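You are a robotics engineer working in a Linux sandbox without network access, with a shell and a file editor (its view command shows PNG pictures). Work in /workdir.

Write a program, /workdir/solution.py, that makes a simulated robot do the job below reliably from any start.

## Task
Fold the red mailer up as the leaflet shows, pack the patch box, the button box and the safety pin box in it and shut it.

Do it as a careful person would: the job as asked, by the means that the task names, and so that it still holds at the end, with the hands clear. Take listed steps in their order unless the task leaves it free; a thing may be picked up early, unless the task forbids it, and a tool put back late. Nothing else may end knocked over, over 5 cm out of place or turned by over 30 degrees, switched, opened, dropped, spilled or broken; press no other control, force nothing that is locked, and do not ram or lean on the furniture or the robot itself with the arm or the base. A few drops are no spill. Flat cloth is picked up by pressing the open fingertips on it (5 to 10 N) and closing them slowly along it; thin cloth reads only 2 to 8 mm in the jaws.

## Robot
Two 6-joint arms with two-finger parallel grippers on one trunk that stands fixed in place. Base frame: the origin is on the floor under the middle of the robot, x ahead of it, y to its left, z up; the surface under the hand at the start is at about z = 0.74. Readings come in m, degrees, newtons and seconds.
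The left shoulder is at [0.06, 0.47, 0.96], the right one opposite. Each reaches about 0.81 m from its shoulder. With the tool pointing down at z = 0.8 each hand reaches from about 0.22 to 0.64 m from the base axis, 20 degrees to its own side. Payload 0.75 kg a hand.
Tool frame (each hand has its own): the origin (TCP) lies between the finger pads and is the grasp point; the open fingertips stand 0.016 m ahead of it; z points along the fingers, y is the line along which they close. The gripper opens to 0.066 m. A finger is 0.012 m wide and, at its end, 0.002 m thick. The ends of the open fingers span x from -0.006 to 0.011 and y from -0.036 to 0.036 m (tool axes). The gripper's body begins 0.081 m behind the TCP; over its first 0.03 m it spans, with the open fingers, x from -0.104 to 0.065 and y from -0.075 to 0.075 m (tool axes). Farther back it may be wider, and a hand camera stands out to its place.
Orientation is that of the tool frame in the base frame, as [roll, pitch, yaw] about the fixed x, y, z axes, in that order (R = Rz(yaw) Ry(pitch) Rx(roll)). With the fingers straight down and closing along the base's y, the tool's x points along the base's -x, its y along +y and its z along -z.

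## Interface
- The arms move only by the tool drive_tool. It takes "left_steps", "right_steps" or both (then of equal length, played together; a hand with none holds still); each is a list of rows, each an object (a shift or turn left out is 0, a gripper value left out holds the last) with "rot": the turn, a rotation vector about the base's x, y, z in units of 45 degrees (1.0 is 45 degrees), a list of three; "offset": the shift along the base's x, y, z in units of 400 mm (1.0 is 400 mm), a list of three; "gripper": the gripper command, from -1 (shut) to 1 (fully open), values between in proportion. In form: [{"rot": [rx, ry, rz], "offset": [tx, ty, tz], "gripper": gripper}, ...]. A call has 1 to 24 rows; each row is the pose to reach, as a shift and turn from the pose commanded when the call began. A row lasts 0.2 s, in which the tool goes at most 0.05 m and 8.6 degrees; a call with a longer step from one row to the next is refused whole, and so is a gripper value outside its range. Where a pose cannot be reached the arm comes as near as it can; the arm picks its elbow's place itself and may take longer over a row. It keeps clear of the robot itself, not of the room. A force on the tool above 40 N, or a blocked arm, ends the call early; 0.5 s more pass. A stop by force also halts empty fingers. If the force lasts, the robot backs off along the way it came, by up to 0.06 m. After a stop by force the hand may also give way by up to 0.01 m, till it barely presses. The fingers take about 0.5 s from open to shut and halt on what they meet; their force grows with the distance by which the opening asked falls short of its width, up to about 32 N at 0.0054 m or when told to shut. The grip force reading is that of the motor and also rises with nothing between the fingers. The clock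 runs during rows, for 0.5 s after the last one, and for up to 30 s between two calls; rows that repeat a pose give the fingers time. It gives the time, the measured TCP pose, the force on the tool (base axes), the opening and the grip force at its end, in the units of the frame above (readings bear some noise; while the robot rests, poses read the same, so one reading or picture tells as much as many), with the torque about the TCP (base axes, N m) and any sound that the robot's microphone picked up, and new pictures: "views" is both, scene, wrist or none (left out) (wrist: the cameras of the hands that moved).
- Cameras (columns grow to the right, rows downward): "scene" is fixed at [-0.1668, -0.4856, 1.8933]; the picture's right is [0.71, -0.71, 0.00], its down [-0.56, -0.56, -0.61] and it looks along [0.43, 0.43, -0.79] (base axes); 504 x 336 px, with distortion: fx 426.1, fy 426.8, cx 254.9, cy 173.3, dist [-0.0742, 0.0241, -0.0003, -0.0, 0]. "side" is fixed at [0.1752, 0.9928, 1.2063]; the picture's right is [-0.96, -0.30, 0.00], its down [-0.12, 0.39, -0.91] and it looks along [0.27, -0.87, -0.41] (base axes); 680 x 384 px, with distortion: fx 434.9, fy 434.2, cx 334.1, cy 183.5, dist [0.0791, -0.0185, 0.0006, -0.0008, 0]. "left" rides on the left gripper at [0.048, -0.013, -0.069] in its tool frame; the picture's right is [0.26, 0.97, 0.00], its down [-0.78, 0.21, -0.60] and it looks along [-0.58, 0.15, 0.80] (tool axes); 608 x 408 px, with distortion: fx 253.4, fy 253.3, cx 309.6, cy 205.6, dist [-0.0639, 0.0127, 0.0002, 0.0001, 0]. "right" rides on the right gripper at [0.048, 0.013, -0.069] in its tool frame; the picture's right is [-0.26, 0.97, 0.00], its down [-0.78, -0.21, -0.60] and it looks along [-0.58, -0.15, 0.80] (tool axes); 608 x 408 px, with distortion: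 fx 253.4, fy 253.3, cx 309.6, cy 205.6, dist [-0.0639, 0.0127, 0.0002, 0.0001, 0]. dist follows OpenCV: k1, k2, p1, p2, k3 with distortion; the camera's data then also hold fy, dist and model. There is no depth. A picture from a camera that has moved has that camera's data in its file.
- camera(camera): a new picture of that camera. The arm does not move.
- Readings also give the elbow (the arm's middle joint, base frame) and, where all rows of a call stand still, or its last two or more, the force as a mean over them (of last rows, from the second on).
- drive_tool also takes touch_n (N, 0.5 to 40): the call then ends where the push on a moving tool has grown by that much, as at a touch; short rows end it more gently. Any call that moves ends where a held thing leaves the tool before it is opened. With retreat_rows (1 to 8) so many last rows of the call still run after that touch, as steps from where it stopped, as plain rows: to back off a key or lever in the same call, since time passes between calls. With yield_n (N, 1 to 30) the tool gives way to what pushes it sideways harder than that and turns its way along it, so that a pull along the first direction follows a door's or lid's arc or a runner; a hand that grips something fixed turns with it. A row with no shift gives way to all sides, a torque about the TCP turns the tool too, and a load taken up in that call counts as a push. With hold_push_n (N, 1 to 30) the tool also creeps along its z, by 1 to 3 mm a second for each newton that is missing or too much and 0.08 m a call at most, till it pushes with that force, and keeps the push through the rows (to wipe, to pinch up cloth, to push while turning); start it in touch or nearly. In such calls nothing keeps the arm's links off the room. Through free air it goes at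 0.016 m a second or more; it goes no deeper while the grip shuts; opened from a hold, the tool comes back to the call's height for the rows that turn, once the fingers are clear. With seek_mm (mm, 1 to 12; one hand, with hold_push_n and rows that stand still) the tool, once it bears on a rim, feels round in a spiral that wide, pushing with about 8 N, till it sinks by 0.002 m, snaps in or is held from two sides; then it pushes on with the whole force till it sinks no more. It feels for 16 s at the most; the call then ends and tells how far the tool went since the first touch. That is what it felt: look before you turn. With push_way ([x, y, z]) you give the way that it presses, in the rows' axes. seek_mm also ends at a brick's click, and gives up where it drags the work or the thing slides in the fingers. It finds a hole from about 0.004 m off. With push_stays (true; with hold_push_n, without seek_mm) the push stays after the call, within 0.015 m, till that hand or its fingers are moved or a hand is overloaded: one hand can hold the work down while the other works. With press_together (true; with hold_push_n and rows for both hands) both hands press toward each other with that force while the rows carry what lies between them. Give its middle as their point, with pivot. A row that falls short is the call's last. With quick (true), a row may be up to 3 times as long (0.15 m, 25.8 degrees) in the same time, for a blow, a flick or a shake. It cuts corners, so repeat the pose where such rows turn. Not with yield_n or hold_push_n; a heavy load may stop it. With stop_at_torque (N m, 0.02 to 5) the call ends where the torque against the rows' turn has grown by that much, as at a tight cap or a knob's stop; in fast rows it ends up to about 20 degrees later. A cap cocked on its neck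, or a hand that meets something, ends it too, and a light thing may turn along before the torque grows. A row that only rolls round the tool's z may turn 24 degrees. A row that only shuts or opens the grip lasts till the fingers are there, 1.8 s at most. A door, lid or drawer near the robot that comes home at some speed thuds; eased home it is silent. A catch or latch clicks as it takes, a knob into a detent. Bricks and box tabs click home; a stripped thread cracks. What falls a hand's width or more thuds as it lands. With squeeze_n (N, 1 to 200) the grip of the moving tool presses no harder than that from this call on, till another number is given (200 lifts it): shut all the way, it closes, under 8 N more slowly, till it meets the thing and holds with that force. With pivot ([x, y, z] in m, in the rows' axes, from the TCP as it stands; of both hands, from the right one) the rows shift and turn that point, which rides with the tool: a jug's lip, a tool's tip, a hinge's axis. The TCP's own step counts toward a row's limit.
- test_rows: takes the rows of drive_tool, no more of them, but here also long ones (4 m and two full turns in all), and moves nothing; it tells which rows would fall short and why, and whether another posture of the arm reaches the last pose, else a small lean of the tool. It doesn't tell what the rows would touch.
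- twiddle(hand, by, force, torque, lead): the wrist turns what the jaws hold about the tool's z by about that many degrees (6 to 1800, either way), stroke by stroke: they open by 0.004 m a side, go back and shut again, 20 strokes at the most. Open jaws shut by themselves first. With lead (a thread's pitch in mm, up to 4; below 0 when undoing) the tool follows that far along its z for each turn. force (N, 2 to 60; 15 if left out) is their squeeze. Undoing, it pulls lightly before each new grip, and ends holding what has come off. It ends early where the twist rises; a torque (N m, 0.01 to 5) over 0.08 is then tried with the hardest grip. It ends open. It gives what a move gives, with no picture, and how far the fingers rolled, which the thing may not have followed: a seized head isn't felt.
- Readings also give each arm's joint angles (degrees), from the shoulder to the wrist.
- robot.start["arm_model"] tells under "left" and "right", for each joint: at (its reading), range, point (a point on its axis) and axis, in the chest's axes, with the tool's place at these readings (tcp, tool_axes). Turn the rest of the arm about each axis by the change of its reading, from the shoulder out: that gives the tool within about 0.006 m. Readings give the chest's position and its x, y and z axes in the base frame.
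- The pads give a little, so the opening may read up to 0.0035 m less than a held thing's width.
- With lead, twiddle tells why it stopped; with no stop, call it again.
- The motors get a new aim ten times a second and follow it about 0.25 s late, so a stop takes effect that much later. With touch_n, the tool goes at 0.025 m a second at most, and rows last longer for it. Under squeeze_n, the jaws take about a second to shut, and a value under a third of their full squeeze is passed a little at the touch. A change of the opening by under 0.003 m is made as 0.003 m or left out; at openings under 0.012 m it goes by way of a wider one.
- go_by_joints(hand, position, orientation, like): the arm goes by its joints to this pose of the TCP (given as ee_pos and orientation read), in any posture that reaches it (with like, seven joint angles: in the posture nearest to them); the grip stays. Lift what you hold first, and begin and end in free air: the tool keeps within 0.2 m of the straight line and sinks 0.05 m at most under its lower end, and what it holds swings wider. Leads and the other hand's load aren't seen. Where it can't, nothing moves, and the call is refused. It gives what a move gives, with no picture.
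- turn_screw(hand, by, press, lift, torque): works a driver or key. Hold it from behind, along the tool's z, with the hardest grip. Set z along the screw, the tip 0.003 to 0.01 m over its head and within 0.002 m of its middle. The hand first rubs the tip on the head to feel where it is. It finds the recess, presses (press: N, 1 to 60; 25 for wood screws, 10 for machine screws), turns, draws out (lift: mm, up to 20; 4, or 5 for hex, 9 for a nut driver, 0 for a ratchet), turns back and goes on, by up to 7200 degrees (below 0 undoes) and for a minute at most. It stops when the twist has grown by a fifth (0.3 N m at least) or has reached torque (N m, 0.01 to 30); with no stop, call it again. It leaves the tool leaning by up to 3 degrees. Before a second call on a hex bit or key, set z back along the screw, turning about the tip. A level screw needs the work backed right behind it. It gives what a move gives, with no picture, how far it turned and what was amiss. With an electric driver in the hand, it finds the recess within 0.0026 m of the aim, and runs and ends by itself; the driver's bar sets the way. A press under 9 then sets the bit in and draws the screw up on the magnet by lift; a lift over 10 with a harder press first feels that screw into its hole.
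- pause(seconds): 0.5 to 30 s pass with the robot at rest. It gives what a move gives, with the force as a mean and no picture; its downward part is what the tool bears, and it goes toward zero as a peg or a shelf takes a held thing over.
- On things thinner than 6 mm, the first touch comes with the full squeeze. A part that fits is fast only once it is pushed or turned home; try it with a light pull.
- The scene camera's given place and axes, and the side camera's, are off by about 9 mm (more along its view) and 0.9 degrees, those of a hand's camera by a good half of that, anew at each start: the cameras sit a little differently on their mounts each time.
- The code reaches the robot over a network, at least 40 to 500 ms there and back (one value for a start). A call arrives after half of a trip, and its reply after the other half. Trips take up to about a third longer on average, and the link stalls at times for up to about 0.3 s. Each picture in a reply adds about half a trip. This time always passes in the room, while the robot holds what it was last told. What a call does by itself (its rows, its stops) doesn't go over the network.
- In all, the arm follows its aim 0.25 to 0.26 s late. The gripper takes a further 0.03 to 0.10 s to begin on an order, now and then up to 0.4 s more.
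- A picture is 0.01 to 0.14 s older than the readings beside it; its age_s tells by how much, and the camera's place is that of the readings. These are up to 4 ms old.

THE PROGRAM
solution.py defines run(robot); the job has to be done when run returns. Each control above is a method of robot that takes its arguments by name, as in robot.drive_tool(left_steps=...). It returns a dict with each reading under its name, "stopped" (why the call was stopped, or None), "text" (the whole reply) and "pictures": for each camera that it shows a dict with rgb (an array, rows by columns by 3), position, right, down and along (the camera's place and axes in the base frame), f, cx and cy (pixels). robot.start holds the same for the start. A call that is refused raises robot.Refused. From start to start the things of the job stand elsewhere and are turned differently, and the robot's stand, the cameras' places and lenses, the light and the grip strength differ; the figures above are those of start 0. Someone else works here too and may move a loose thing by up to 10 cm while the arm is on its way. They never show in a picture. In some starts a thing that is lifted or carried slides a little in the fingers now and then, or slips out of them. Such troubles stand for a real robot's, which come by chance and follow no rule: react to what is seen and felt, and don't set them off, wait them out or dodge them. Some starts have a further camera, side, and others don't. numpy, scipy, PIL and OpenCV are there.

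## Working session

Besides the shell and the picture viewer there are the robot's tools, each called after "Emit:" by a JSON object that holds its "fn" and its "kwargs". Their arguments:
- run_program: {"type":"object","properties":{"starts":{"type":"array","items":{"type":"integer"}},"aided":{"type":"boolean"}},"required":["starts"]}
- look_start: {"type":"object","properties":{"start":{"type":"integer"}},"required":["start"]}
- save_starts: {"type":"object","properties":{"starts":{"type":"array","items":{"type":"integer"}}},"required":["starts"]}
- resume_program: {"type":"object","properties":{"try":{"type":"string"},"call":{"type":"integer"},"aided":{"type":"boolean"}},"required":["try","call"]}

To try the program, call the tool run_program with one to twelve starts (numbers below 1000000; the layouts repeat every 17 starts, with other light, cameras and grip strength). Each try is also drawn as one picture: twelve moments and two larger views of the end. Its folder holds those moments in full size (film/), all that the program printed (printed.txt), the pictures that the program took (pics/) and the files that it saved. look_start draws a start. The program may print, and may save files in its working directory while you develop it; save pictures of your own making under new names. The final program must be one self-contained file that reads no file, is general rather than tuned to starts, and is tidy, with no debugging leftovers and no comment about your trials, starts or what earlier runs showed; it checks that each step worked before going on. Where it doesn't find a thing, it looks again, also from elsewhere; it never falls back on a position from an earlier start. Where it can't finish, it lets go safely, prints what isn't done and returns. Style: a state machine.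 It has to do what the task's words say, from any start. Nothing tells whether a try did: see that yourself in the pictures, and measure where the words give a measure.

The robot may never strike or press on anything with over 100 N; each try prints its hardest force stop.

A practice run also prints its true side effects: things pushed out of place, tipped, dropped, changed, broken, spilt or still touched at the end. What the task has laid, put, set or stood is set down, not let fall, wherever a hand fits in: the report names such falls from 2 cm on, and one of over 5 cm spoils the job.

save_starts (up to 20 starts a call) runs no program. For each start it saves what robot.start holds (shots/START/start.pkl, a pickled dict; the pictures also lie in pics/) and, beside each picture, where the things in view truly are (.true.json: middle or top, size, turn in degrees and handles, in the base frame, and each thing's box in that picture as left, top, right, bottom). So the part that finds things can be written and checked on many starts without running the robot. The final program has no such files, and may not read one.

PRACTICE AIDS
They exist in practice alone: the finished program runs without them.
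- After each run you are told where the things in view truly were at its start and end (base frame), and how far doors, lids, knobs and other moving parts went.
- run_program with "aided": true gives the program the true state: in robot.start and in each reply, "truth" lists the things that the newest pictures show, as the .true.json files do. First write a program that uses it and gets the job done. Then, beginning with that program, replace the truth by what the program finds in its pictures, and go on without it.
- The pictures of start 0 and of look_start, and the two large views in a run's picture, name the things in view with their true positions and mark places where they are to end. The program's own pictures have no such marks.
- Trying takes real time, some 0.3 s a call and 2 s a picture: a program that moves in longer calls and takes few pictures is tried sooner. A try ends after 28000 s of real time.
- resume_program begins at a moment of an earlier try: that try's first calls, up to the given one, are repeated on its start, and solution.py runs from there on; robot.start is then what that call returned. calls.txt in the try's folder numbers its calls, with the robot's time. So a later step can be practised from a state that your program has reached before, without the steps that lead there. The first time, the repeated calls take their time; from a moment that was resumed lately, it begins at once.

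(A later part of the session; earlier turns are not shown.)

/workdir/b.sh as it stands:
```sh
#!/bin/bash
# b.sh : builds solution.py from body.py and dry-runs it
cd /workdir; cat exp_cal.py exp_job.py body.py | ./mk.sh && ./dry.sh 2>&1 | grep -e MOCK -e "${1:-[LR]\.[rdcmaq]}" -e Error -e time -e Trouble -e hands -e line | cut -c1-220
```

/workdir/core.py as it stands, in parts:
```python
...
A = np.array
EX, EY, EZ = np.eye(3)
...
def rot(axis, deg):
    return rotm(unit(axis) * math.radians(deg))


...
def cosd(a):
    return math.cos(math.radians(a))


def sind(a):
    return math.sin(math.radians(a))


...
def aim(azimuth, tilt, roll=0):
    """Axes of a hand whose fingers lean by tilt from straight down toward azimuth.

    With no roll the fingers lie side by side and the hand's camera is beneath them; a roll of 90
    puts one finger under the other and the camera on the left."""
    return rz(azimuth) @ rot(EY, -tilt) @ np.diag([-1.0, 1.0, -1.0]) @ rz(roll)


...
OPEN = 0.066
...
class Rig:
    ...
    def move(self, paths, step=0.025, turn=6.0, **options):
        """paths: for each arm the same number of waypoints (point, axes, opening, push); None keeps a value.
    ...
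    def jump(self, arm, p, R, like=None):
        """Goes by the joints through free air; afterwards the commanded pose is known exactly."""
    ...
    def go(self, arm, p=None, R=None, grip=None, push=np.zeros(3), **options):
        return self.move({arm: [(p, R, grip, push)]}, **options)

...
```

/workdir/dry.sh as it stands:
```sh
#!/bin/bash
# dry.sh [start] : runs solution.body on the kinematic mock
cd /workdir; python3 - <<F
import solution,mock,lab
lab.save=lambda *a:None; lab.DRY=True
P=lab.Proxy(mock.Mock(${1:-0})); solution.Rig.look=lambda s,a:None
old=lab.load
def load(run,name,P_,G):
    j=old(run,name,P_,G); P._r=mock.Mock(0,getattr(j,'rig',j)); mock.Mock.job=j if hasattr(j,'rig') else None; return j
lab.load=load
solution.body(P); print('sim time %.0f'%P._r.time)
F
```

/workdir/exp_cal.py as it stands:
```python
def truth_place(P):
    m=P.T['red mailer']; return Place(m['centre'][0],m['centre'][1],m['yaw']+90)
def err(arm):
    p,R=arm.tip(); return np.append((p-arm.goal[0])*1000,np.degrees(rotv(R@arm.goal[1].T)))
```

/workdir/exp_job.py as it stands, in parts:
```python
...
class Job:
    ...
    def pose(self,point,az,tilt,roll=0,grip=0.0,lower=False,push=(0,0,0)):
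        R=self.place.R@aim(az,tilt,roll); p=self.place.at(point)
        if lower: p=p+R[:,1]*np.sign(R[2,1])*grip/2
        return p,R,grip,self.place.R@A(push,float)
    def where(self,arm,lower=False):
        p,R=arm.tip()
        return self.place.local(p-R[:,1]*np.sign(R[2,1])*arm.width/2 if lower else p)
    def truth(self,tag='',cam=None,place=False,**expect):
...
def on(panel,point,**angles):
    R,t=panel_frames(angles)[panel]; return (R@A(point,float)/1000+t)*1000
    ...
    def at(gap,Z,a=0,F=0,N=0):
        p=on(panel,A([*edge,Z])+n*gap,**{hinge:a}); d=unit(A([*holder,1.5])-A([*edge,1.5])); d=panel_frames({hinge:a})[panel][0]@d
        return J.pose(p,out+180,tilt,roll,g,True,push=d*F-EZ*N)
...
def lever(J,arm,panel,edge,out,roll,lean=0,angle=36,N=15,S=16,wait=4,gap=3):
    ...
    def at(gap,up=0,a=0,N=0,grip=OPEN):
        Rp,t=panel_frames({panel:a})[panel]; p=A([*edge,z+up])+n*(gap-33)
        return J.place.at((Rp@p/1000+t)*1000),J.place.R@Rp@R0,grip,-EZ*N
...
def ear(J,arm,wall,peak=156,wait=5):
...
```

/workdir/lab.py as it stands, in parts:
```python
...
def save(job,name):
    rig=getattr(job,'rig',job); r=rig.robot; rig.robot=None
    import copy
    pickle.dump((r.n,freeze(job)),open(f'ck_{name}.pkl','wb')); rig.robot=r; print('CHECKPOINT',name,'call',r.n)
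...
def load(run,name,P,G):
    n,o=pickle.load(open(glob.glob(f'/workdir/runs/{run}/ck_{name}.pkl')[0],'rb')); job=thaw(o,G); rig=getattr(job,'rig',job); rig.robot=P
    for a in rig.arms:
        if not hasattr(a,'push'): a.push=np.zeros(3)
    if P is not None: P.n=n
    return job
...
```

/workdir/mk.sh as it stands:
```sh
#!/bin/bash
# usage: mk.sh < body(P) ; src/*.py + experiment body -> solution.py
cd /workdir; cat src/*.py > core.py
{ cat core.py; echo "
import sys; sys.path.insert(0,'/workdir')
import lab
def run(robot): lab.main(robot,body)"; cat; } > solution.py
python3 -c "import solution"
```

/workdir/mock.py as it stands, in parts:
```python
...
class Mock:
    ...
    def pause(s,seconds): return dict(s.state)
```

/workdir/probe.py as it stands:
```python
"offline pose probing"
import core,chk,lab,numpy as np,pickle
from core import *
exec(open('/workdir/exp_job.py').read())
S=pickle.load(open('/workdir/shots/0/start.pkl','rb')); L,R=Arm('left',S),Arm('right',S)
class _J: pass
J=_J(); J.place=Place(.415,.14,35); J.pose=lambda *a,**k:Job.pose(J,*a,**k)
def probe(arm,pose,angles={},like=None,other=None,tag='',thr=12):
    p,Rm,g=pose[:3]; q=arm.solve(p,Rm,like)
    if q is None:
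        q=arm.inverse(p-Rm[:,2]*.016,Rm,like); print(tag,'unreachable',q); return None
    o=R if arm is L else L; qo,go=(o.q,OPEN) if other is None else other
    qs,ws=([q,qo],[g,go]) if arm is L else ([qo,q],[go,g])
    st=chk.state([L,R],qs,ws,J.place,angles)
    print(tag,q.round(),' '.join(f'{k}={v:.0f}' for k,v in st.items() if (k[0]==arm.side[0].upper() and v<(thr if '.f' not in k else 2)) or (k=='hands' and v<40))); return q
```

View /workdir/v/a.png

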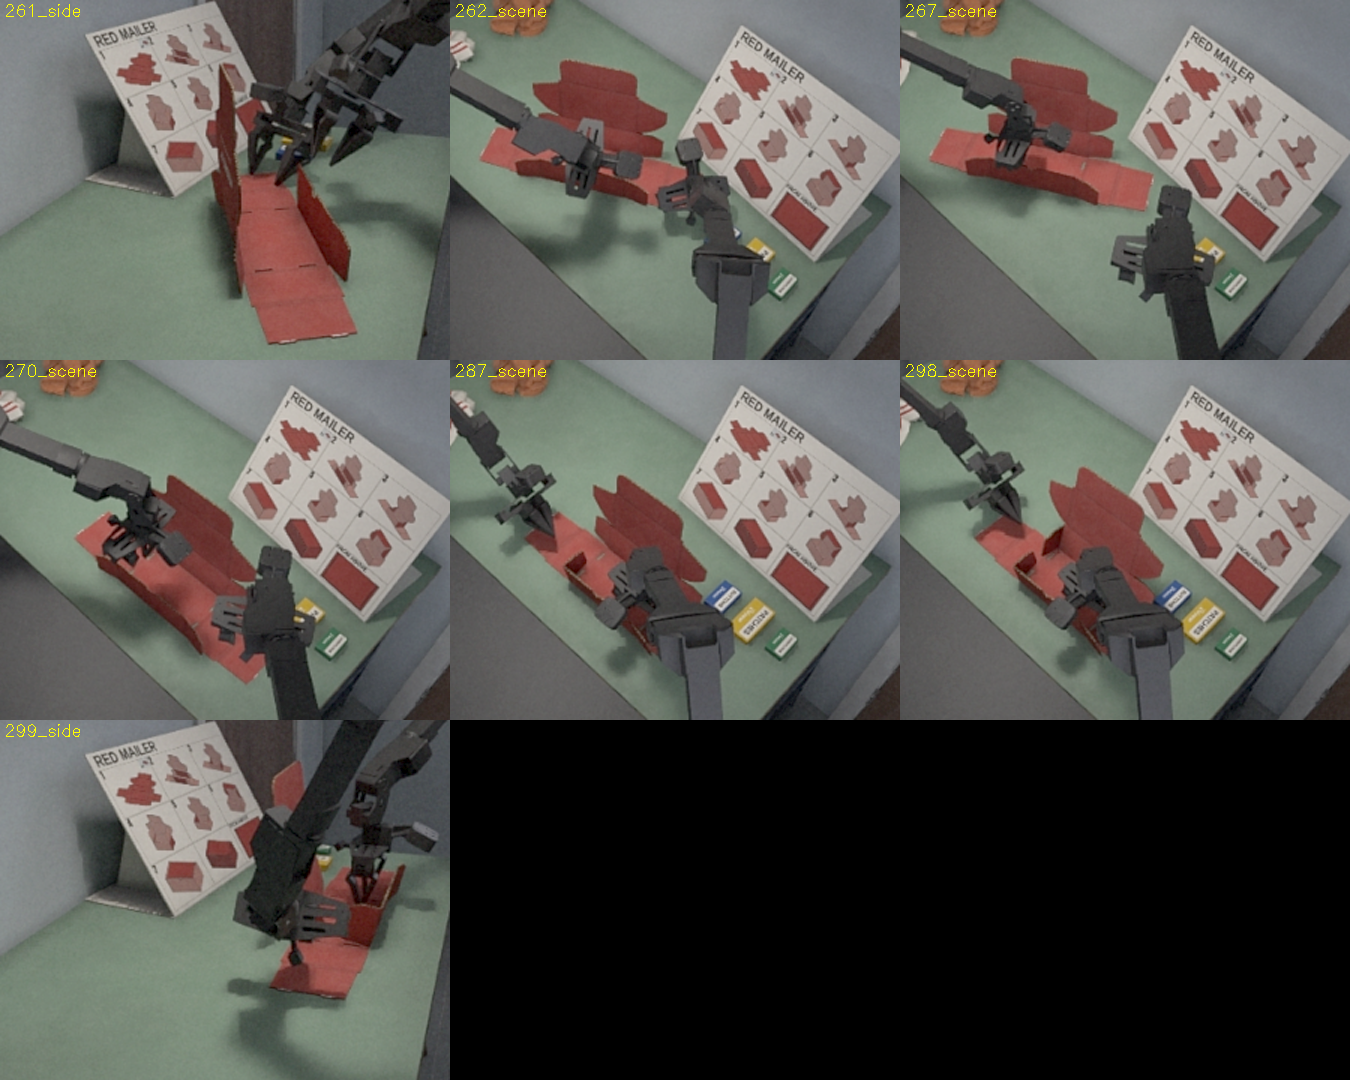

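```bash
cd /workdir
cat >> exp_job.py <<'E'
def side_wall(J,arm,X=-10,lean=18,stage=0):
    rig=J.rig; s=-arm.sign; o,t,i=('lr'[s<0]+k for k in 'oti'); Q=rot(EY,-lean)
    def show(tag,cam='scene',**k): J.truth('   %s %s %s w=%.1f'%(tag,J.where(arm),J.place.R.T@arm.force,arm.width*1000),cam,**k)
    def jaws(p,tilt,g,end):
        "end: +1 puts the upper fingertip at p, -1 the lower one"
        R=rot(EX,-s*tilt)@Q@aim(-90*s,0,-90*s); c=A([0,-s*cosd(tilt),sind(tilt)])
        return J.place.at(A(p)-end*c*g/2),J.place.R@R,g/1000
    def pinch(a,b,g=0,off=0,r=52): return jaws(on(i,(X,s*(178.2+r),1.5+off),**{o:a,i:b}),90-a-b,g,0)
    if stage==0:
        rig.go(arm,*J.pose((0,s*230,110),-90*s,30,0,OPEN)); rig.jump(arm,*J.pose((0,s*215,70),-90*s,2,90*s)[:2])
        lever(J,arm,i,(0,s*248.5),90*s,90*s,0,46,wait=3); show('levered',**{i:20})
        rig.go(arm,*J.pose((0,s*230,110),-90*s,0,90*s,OPEN)); rig.jump(arm,*jaws((X,s*265,60),45,66,-1)[:2]); print(arm.q)
        rig.move({arm:[jaws((X,s*260,20),52,66,-1),jaws((X,s*256,6),54,66,-1),jaws((X,s*232,6),54,66,-1)]},step=.01)
        rig.move({arm:[pinch(0,34,50,23),pinch(0,40,12,4),pinch(2,41)]},step=.005); show('pinch',**{i:41})
        rig.move({arm:[pinch(15,33),pinch(30,25),pinch(45,20),pinch(60,15),pinch(75,11),pinch(90,8)]},step=.012); show('up',**{o:90,i:8})
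        rig.robot.pause(seconds=3)
        rig.move({arm:[pinch(70,10),pinch(50,12),pinch(50,12,30),pinch(50,12,30,r=95)]},step=.015); show('free',**{o:50,i:12})
        rig.move({arm:[jaws((X,s*235,125),55,66,1),jaws((X,s*205,100),65,66,1)]}); lab.save(J,'H')
    def roll(a,psi,r=40,z=35):
        U=on(i,(X,s*(178.2+r),-.5),**{o:a,t:psi/2,i:psi/2}); d=100.3-s*U[1]
        if psi<90: return jaws(U,min(65,math.degrees(math.acos(np.clip(d/66,-1,1)))),66,1)
        return jaws(U,math.degrees(math.atan2(U[2]-z,d)),min(66,math.hypot(d,U[2]-z)),1)
    for a,psi in ((50,12),(70,25),(86,50),(90,70),(90,92),(90,120),(90,150),(90,170)):
        rig.move({arm:[roll(a,psi)]},step=.008); show('roll %d %d'%(a,psi),**{o:a,t:psi/2,i:psi/2})
    rig.move({arm:[jaws((X,s*95,33),0,4,0)]*3}); show('squeeze',**{t:90,i:90}); J.truth('',arm.side)
    rig.move({arm:[jaws((X,s*95,33),0,24,0)]*2}); show('open')
    rig.move({arm:[jaws((X,s*95,14),0,24,0)]}); rig.move({arm:[jaws((X,s*95,14),0,0,0)]*4}); show('squeeze low'); J.truth('',arm.side)
    rig.move({arm:[jaws((X,s*92,14),0,40,0),jaws((X,s*92,100),0,40,0)]}); show('off'); J.truth('',arm.side)
E
cat > body.py <<'E'
def body(P):
    J=lab.load('034_start0','G',P,globals()); rig=J.rig; L,R=rig.arms
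    side_wall(J,L); lab.save(J,'I')
E
./b.sh '[L]\.[rdcmaq]' | sed 's/R.f+:ro=0 R.f-:base=0//'
```

```text
      ~ drive L.f+:lfe=0 L.f+:lbe=0 L.f+:lo=1 L.f+:lt=0 L.f+:li=0 L.f-:li=0 L.rail:lfe=0 L.rail:lbe=0 
      ~ drive L.f+:lfe=0 L.f+:lbe=0 L.f+:lt=0 L.f+:li=0 L.rail:lfe=0 L.rail:lbe=0 
      ~ drive  L.q5=126
MOCK: jump left [ 33.9   9.7 132.8  73.9  15.1 -28.9] [ 36.8   7.1 129.4  47.5  14.2  -1.4]
      ~ drive  L.q6=15 L.q5=124
MOCK: jump left [ 42.5   9.1 122.5   9.   21.5  39.6] [ 37.9   6.3 128.3  37.7  15.6   9.7]
MOCK: jump left [ 35.1   0.8 128.3  29.6  23.1  16.1] [ 30.2   1.1 133.2  56.   21.2 -11.9]
MOCK: jump left [ 30.4   1.1 133.   55.8  21.5 -11.7] [ 25.1   2.5 137.2  80.2  25.1 -38.5]
      ~ drive L.f-:li=0  L.q5=127
      ~ drive L.f-:li=0  L.q5=133
      ~ drive L.f+:lo=0 L.f-:li=0  L.q5=141
      ~ drive L.f+:lo=0 L.f-:li=0  L.q5=135
MOCK: jump left [ 46.2  25.8 120.  122.7  13.4 -65.5] [ 47.8  23.6 117.1  97.5   8.  -40.6]
MOCK: jump left [ 47.6  25.8 117.8  97.7   8.1 -40.9] [ 48.6  25.8 115.7  68.3   6.4 -11.7]
      ~ drive L.f+:lo=0 L.f-:li=0  L.q6=7 L.q5=132
MOCK: jump left [ 49.   26.2 115.2  40.7   7.   15.8] [ 50.6  26.5 111.8   3.5  11.8  52.3]
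      ~ drive L.f+:lo=0 L.f-:li=0  L.q6=7
      ~ drive L.f+:lo=0 L.f-:li=0  hands=19
      ~ drive L.f+:lfe=0 L.f+:lo=0 L.f-:lfe=1 L.f-:li=0  hands=17
      ~ drive  hands=17
      ~ drive L.f+:lfe=0 L.f+:lo=0 L.f-:lfe=0 L.f-:li=0  hands=17
      ~ drive  hands=14
sim time 68
```

```bash
cd /workdir; ls; cat b.sh; cat body.py; wc -l src/*.py exp_*.py lab.py chk.py probe.py
```

```text
__pycache__
b.sh
body.py
body_keep.py
chk.py
core.py
dev.py
dry.sh
exp_cal.py
exp_job.py
keep_front.py
kin.py
lab.py
lib0.py
mk.sh
mock.py
pics
probe.py
runs
sheet.py
shots
solution.py
src
start0
t1.py
t10.py
t11.py
t12.py
t2.py
t3.py
t4.py
t5.py
t6.py
t7.py
t8.py
t9.py
up.py
v
vis.py
#!/bin/bash
# b.sh : builds solution.py from body.py and dry-runs it
cd /workdir; cat exp_cal.py exp_job.py body.py | ./mk.sh && ./dry.sh 2>&1 | grep -e MOCK -e "${1:-[LR]\.[rdcmaq]}" -e Error -e time -e Trouble -e hands -e line | cut -c1-220
def body(P):
    J=lab.load('034_start0','G',P,globals()); rig=J.rig; L,R=rig.arms
    side_wall(J,L); lab.save(J,'I')
  127 src/a_geometry.py
  160 src/b_vision.py
  280 src/c_arm.py
    4 exp_cal.py
  119 exp_job.py
   57 lab.py
   49 chk.py
   15 probe.py
  811 total
```

```bash
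cd /workdir; cat exp_job.py; cat keep_front.py
```

```text
NAMES={'front':'front wall','back':'back wall','lid':'lid','tuck':'tuck flap'}
for _s,_w in (('l','left'),('r','right')):
    NAMES.update({_s+'fe':_w+' front ear',_s+'be':_w+' back ear',_s+'w':_w+' lid wing',_s+'o':_w+' outer wall',_s+'t':_w+' wall top',_s+'i':_w+' inner wall'})
class Job:
    def __init__(self,rig):
        self.rig=rig; self.place=rig.place; self.angles={}
        if lab.DRY:
            import mock; mock.Mock.job=self
    def pose(self,point,az,tilt,roll=0,grip=0.0,lower=False,push=(0,0,0)):
        R=self.place.R@aim(az,tilt,roll); p=self.place.at(point)
        if lower: p=p+R[:,1]*np.sign(R[2,1])*grip/2
        return p,R,grip,self.place.R@A(push,float)
    def where(self,arm,lower=False):
        p,R=arm.tip()
        return self.place.local(p-R[:,1]*np.sign(R[2,1])*arm.width/2 if lower else p)
    def truth(self,tag='',cam=None,place=False,**expect):
        P=self.rig.robot
        if lab.DRY:
            self.angles.update(expect); print(tag); return
        if cam: P.camera(camera=cam)
        for k,n in NAMES.items():
            if n in P.T: self.angles[k]=P.T[n]['now']
        m=P.T.get('red mailer'); s=''
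        if m:
            s='at %s yaw %+.0f tilt %s'%(self.place.local(m['centre']).round(),m['yaw']+90-self.place.yaw,m['tilt'])
            if place: self.place=exact_place(P)
        print('[%d]'%P.n,tag,s,' '.join('%s=%.0f'%(k,v) if abs(v)>5 else '%s=%.1f'%(k,v) for k,v in self.angles.items() if abs(v)>.5 and NAMES[k] in P.T))
    def snap(self):
        if lab.DRY: self.rig.robot._r.snap()
def exact_place(P):
    m=P.T['red mailer']; pl=truth_place(P); U=[(0,0)]; V=[m['centre'][:2]]
    for n,u in (('front wall',(-59,0)),('back wall',(59,0)),('left outer wall',(0,98.3)),('right outer wall',(0,-98.3))):
        if n in P.T: U.append(u); V.append(P.T[n]['pivot'][:2])
    U=A(U)/1000; V=A(V); f=least_squares(lambda x:np.append((U@rz(x[2])[:2,:2].T+x[:2]-V).ravel(),(x[2]-pl.yaw)*.001),[pl.x,pl.y,pl.yaw]); return Place(*f.x)
def drag(J,arm,pt,goal,az=90,grip=.045,tilt=0,depth=7):
    rig=J.rig; pl=J.place
    rig.go(arm,*J.pose((*pt,25),az,tilt,grip=grip)); rig.go(arm,*J.pose((*pt,3-depth),az,tilt,grip=grip),step=.006); way=[]
    for s in np.linspace(0,1,5)[1:]:
        J.place=Place(pl.x+(goal.x-pl.x)*s,pl.y+(goal.y-pl.y)*s,pl.yaw+(goal.yaw-pl.yaw)*min(1,s*1.2)); way.append(J.pose((*pt,3-depth),az,tilt,grip=grip))
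    rig.move({arm:way},step=.01,turn=2); rig.go(arm,*J.pose((*pt,25),az,tilt,grip=grip))
def hold(J,arm,pt,az,tilt,roll=0,force=20,jump=True,grip=OPEN,up=60):
    rig=J.rig; z=3+(5 if roll==0 else 2.3)*sind(tilt)
    (rig.jump if jump else rig.go)(arm,*J.pose((*pt,up),az,tilt,roll)[:2]); rig.go(arm,*J.pose((*pt,15),az,tilt,roll,grip))
    rig.move({arm:[J.pose((*pt,z),az,tilt,roll,grip),J.pose((*pt,z),az,tilt,roll,grip,push=(0,0,-force))]},step=.006); print('hold',J.where(arm),arm.force)
def unhold(J,arm,up=60):
    p,R=arm.goal; J.rig.move({arm:[(p,R,None),(p+EZ*.01,R,None),(p+EZ*up/1000,R,None)]})
def on(panel,point,**angles):
    R,t=panel_frames(angles)[panel]; return (R@A(point,float)/1000+t)*1000
def pry(J,arm,panel,edge,out,holder,roll,angle=45,F=8,tilt=10,g=OPEN,hinge=None):
    "edge: (X,Y) on the panel's edge; out: azimuth of its outward normal"
    rig=J.rig; n=A([cosd(out),sind(out),0]); z=2.3*sind(tilt); hinge=hinge or panel
    def at(gap,Z,a=0,F=0,N=0):
        p=on(panel,A([*edge,Z])+n*gap,**{hinge:a}); d=unit(A([*holder,1.5])-A([*edge,1.5])); d=panel_frames({hinge:a})[panel][0]@d
        return J.pose(p,out+180,tilt,roll,g,True,push=d*F-EZ*N)
    def show(tag): J.truth('   %s %s %s'%(tag,J.where(arm,True),J.place.R.T@arm.force))
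    rig.move({arm:[at(8,25)]}); rig.move({arm:[at(6,6),at(5.5,z),at(5.5,z,N=1.5)]},step=.005); show('down'); z=J.where(arm,True)[2]
    rig.move({arm:[at(-1.5,z,F=3,N=3),at(-1.5,z,F=F+2,N=3)]},step=.003); show('push')
    rig.move({arm:[at(-1.5,z,a,F) for a in np.linspace(0,angle,6)[1:]]},step=.005); show('lift')
    rig.move({arm:[at(0,z,angle),at(10,z,angle)]},step=.005); show('free')
def lever(J,arm,panel,edge,out,roll,lean=0,angle=36,N=15,S=16,wait=4,gap=3):
    rig=J.rig; n=A([cosd(out),sind(out),0]); R0=rot(n,lean)@aim(out+180,1.9,roll); z=2.05+4.9*sind(abs(lean))
    def at(gap,up=0,a=0,N=0,grip=OPEN):
        Rp,t=panel_frames({panel:a})[panel]; p=A([*edge,z+up])+n*(gap-33)
        return J.place.at((Rp@p/1000+t)*1000),J.place.R@Rp@R0,grip,-EZ*N
    def show(tag): J.truth('   %s %s %s w=%.1f'%(tag,J.where(arm,True),J.place.R.T@arm.force,arm.width*1000))
    rig.go(arm,*at(gap,30)); rig.go(arm,*at(gap,5),step=.01); rig.settle(arm); rig.move({arm:[at(gap),at(gap,N=N)]},step=.005); show('down')
    rig.move({arm:[at(gap/2-1,N=N,grip=.052)]*4},squeeze_n=S); show('shut')
    rig.move({arm:[at(gap/2-1,0,a,N,.052) for a in angle*np.linspace(0,1,4)[1:]]},turn=3); show('lift')
    rig.robot.pause(seconds=wait)
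    rig.move({arm:[at(gap/2-1,0,angle*.5,N/2,.052),at(gap,0,angle*.5,2),at(gap,4,angle*.5),at(gap,30,angle*.5)]},squeeze_n=S); rig.move({arm:[(None,None,None)]},squeeze_n=200); show('free')
def carried(J,panel,pose,**angles):
    "a pose given on the flat blank, carried along with the panel"
    Rp,t=panel_frames(angles)[panel]; pl=J.place; M=pl.R@Rp@pl.R.T
    return (pl.t+pl.R@t+M@(pose[0]-pl.t),M@pose[1],*pose[2:])
def flipped(arm,pose):
    q=arm.inverse(pose[0]-pose[1][:,2]*.016,pose[1])*[1,1,1,1,-1,1]+[0,0,0,180,0,180]; return (q+180)%360-180
def stand_on(J,arm,Y,X=-15,force=18):
    rig=J.rig; s=-arm.sign
    def at(z,N=0): return J.pose((X,Y,z),0,0,180,OPEN,push=(0,0,-N))
    rig.go(arm,*at(130)); rig.go(arm,*at(12)); rig.move({arm:[at(3),at(3,force)]},step=.005); print('hold',J.where(arm),arm.force)
def ear(J,arm,wall,peak=156,wait=5):
    rig=J.rig; s=-arm.sign; e='lr'[s<0]+wall[0]+'e'; k=1 if wall=='back' else -1
    def at(a,back=0,up=0):
        az=np.interp(a,(0,90,155),(-100,-88,-80) if k>0 else (-87,-88,-96))
        r=np.interp(a,(30,100),(47,36)); p,R,g,f=J.pose(on(e,(k*(72+up),s*(95+r),-3),**{e:a,wall:88}),s*az,56); return p-R[:,2]*back/1000,R,g,f
    def show(tag,**k): J.truth('   %s %s %s'%(tag,J.where(arm),J.place.R.T@arm.force),arm.side,**k)
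    rig.move({arm:[at(-32,back=70),at(-32)]}); show('behind')
    rig.move({arm:[at(a) for a in (0,30,60,90)]},step=.01); show('swept',**{e:90})
    rig.move({arm:[at(a) for a in (115,140,peak)]},step=.008); show('folded',**{e:peak})
    rig.robot.pause(seconds=wait)
    rig.move({arm:[at(135),at(110),at(85),at(72),at(72,back=70)]},step=.012); show('free',**{e:88})
def side_wall(J,arm,X=-10,lean=18,stage=0):
    rig=J.rig; s=-arm.sign; o,t,i=('lr'[s<0]+k for k in 'oti'); Q=rot(EY,-lean)
    def show(tag,cam='scene',**k): J.truth('   %s %s %s w=%.1f'%(tag,J.where(arm),J.place.R.T@arm.force,arm.width*1000),cam,**k)
    def jaws(p,tilt,g,end):
        "end: +1 puts the upper fingertip at p, -1 the lower one"
        R=rot(EX,-s*tilt)@Q@aim(-90*s,0,-90*s); c=A([0,-s*cosd(tilt),sind(tilt)])
        return J.place.at(A(p)-end*c*g/2),J.place.R@R,g/1000
    def pinch(a,b,g=0,off=0,r=52): return jaws(on(i,(X,s*(178.2+r),1.5+off),**{o:a,i:b}),90-a-b,g,0)
    if stage==0:
        rig.go(arm,*J.pose((0,s*230,110),-90*s,30,0,OPEN)); rig.jump(arm,*J.pose((0,s*215,70),-90*s,2,90*s)[:2])
        lever(J,arm,i,(0,s*248.5),90*s,90*s,0,46,wait=3); show('levered',**{i:20})
        rig.go(arm,*J.pose((0,s*230,110),-90*s,0,90*s,OPEN)); rig.jump(arm,*jaws((X,s*265,60),45,66,-1)[:2]); print(arm.q)
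        rig.move({arm:[jaws((X,s*260,20),52,66,-1),jaws((X,s*256,6),54,66,-1),jaws((X,s*232,6),54,66,-1)]},step=.01)
        rig.move({arm:[pinch(0,34,50,23),pinch(0,40,12,4),pinch(2,41)]},step=.005); show('pinch',**{i:41})
        rig.move({arm:[pinch(15,33),pinch(30,25),pinch(45,20),pinch(60,15),pinch(75,11),pinch(90,8)]},step=.012); show('up',**{o:90,i:8})
        rig.robot.pause(seconds=3)
        rig.move({arm:[pinch(70,10),pinch(50,12),pinch(50,12,30),pinch(50,12,30,r=95)]},step=.015); show('free',**{o:50,i:12})
        rig.move({arm:[jaws((X,s*235,125),55,66,1),jaws((X,s*205,100),65,66,1)]}); lab.save(J,'H')
    def roll(a,psi,r=40,z=35):
        U=on(i,(X,s*(178.2+r),-.5),**{o:a,t:psi/2,i:psi/2}); d=100.3-s*U[1]
        if psi<90: return jaws(U,min(65,math.degrees(math.acos(np.clip(d/66,-1,1)))),66,1)
        return jaws(U,math.degrees(math.atan2(U[2]-z,d)),min(66,math.hypot(d,U[2]-z)),1)
    for a,psi in ((50,12),(70,25),(86,50),(90,70),(90,92),(90,120),(90,150),(90,170)):
        rig.move({arm:[roll(a,psi)]},step=.008); show('roll %d %d'%(a,psi),**{o:a,t:psi/2,i:psi/2})
    rig.move({arm:[jaws((X,s*95,33),0,4,0)]*3}); show('squeeze',**{t:90,i:90}); J.truth('',arm.side)
    rig.move({arm:[jaws((X,s*95,33),0,24,0)]*2}); show('open')
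    rig.move({arm:[jaws((X,s*95,14),0,24,0)]}); rig.move({arm:[jaws((X,s*95,14),0,0,0)]*4}); show('squeeze low'); J.truth('',arm.side)
    rig.move({arm:[jaws((X,s*92,14),0,40,0),jaws((X,s*92,100),0,40,0)]}); show('off'); J.truth('',arm.side)
def body(P):
    J=lab.load('030_start0','C',P,globals()); rig=J.rig; L,R=rig.arms; J.angles.update(back=84,lid=7,lw=0,front=0)
    def show(tag,cam=None,arm=L,**k): J.truth('   %s %s %s w%.1f'%(tag,J.where(arm,True),J.place.R.T@arm.force,arm.width*1000),cam,**k)
    rig.go(L,*J.pose((-10,200,200),-100,70,-90,.03)); rig.go(L,*J.pose((-120,130,200),-110,50,-90,.03)); rig.jump(L,*J.pose((-130,100,200),0,2,90)[:2]); rig.go(L,*J.pose((-95,50,70),0,2,90,OPEN)); J.truth('','scene',place=True)
    lever(J,L,'front',(-132,40),180,90,0,34,wait=7); J.truth('','scene',place=True,front=19); Y=-25
    def low(p,tilt,g=OPEN): return J.pose(p,0,tilt,90,g,True)
    def pinch(th,g=0,off=0): return carried(J,'front',J.pose((-114,Y,1.5+off),0,90,90,g),front=th)
    rig.move({L:[low((-135,Y,70),30),low((-142,Y,25),50)]}); rig.move({L:[low((-138,Y,5),52),low((-116,Y,5),52)]},step=.008); show('under')
    rig.move({L:[pinch(36,.05,23),pinch(42,.012,4),pinch(45)]},step=.005); show('pinch','scene',front=45)
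    rig.move({L:[pinch(th) for th in (58,72,85)]},step=.008); show('up','scene',front=85)
    def push(th,tilt,g=.03): return low(on('front',(-116,Y,-.5),front=th),tilt,g)
    for th,tilt in ((100,25),(120,35),(140,35),(162,32)):
        rig.go(L,*push(th,tilt),step=.008); show('push %d'%th,'scene',front=th)
    P.pause(seconds=5); show('held','side')
    rig.move({L:[push(140,35),push(115,35),push(95,35),push(80,35),low((-85,Y,100),30,.03)]},step=.012); show('free','scene',front=90)
    J.truth('','side'); lab.save(J,'E')
```

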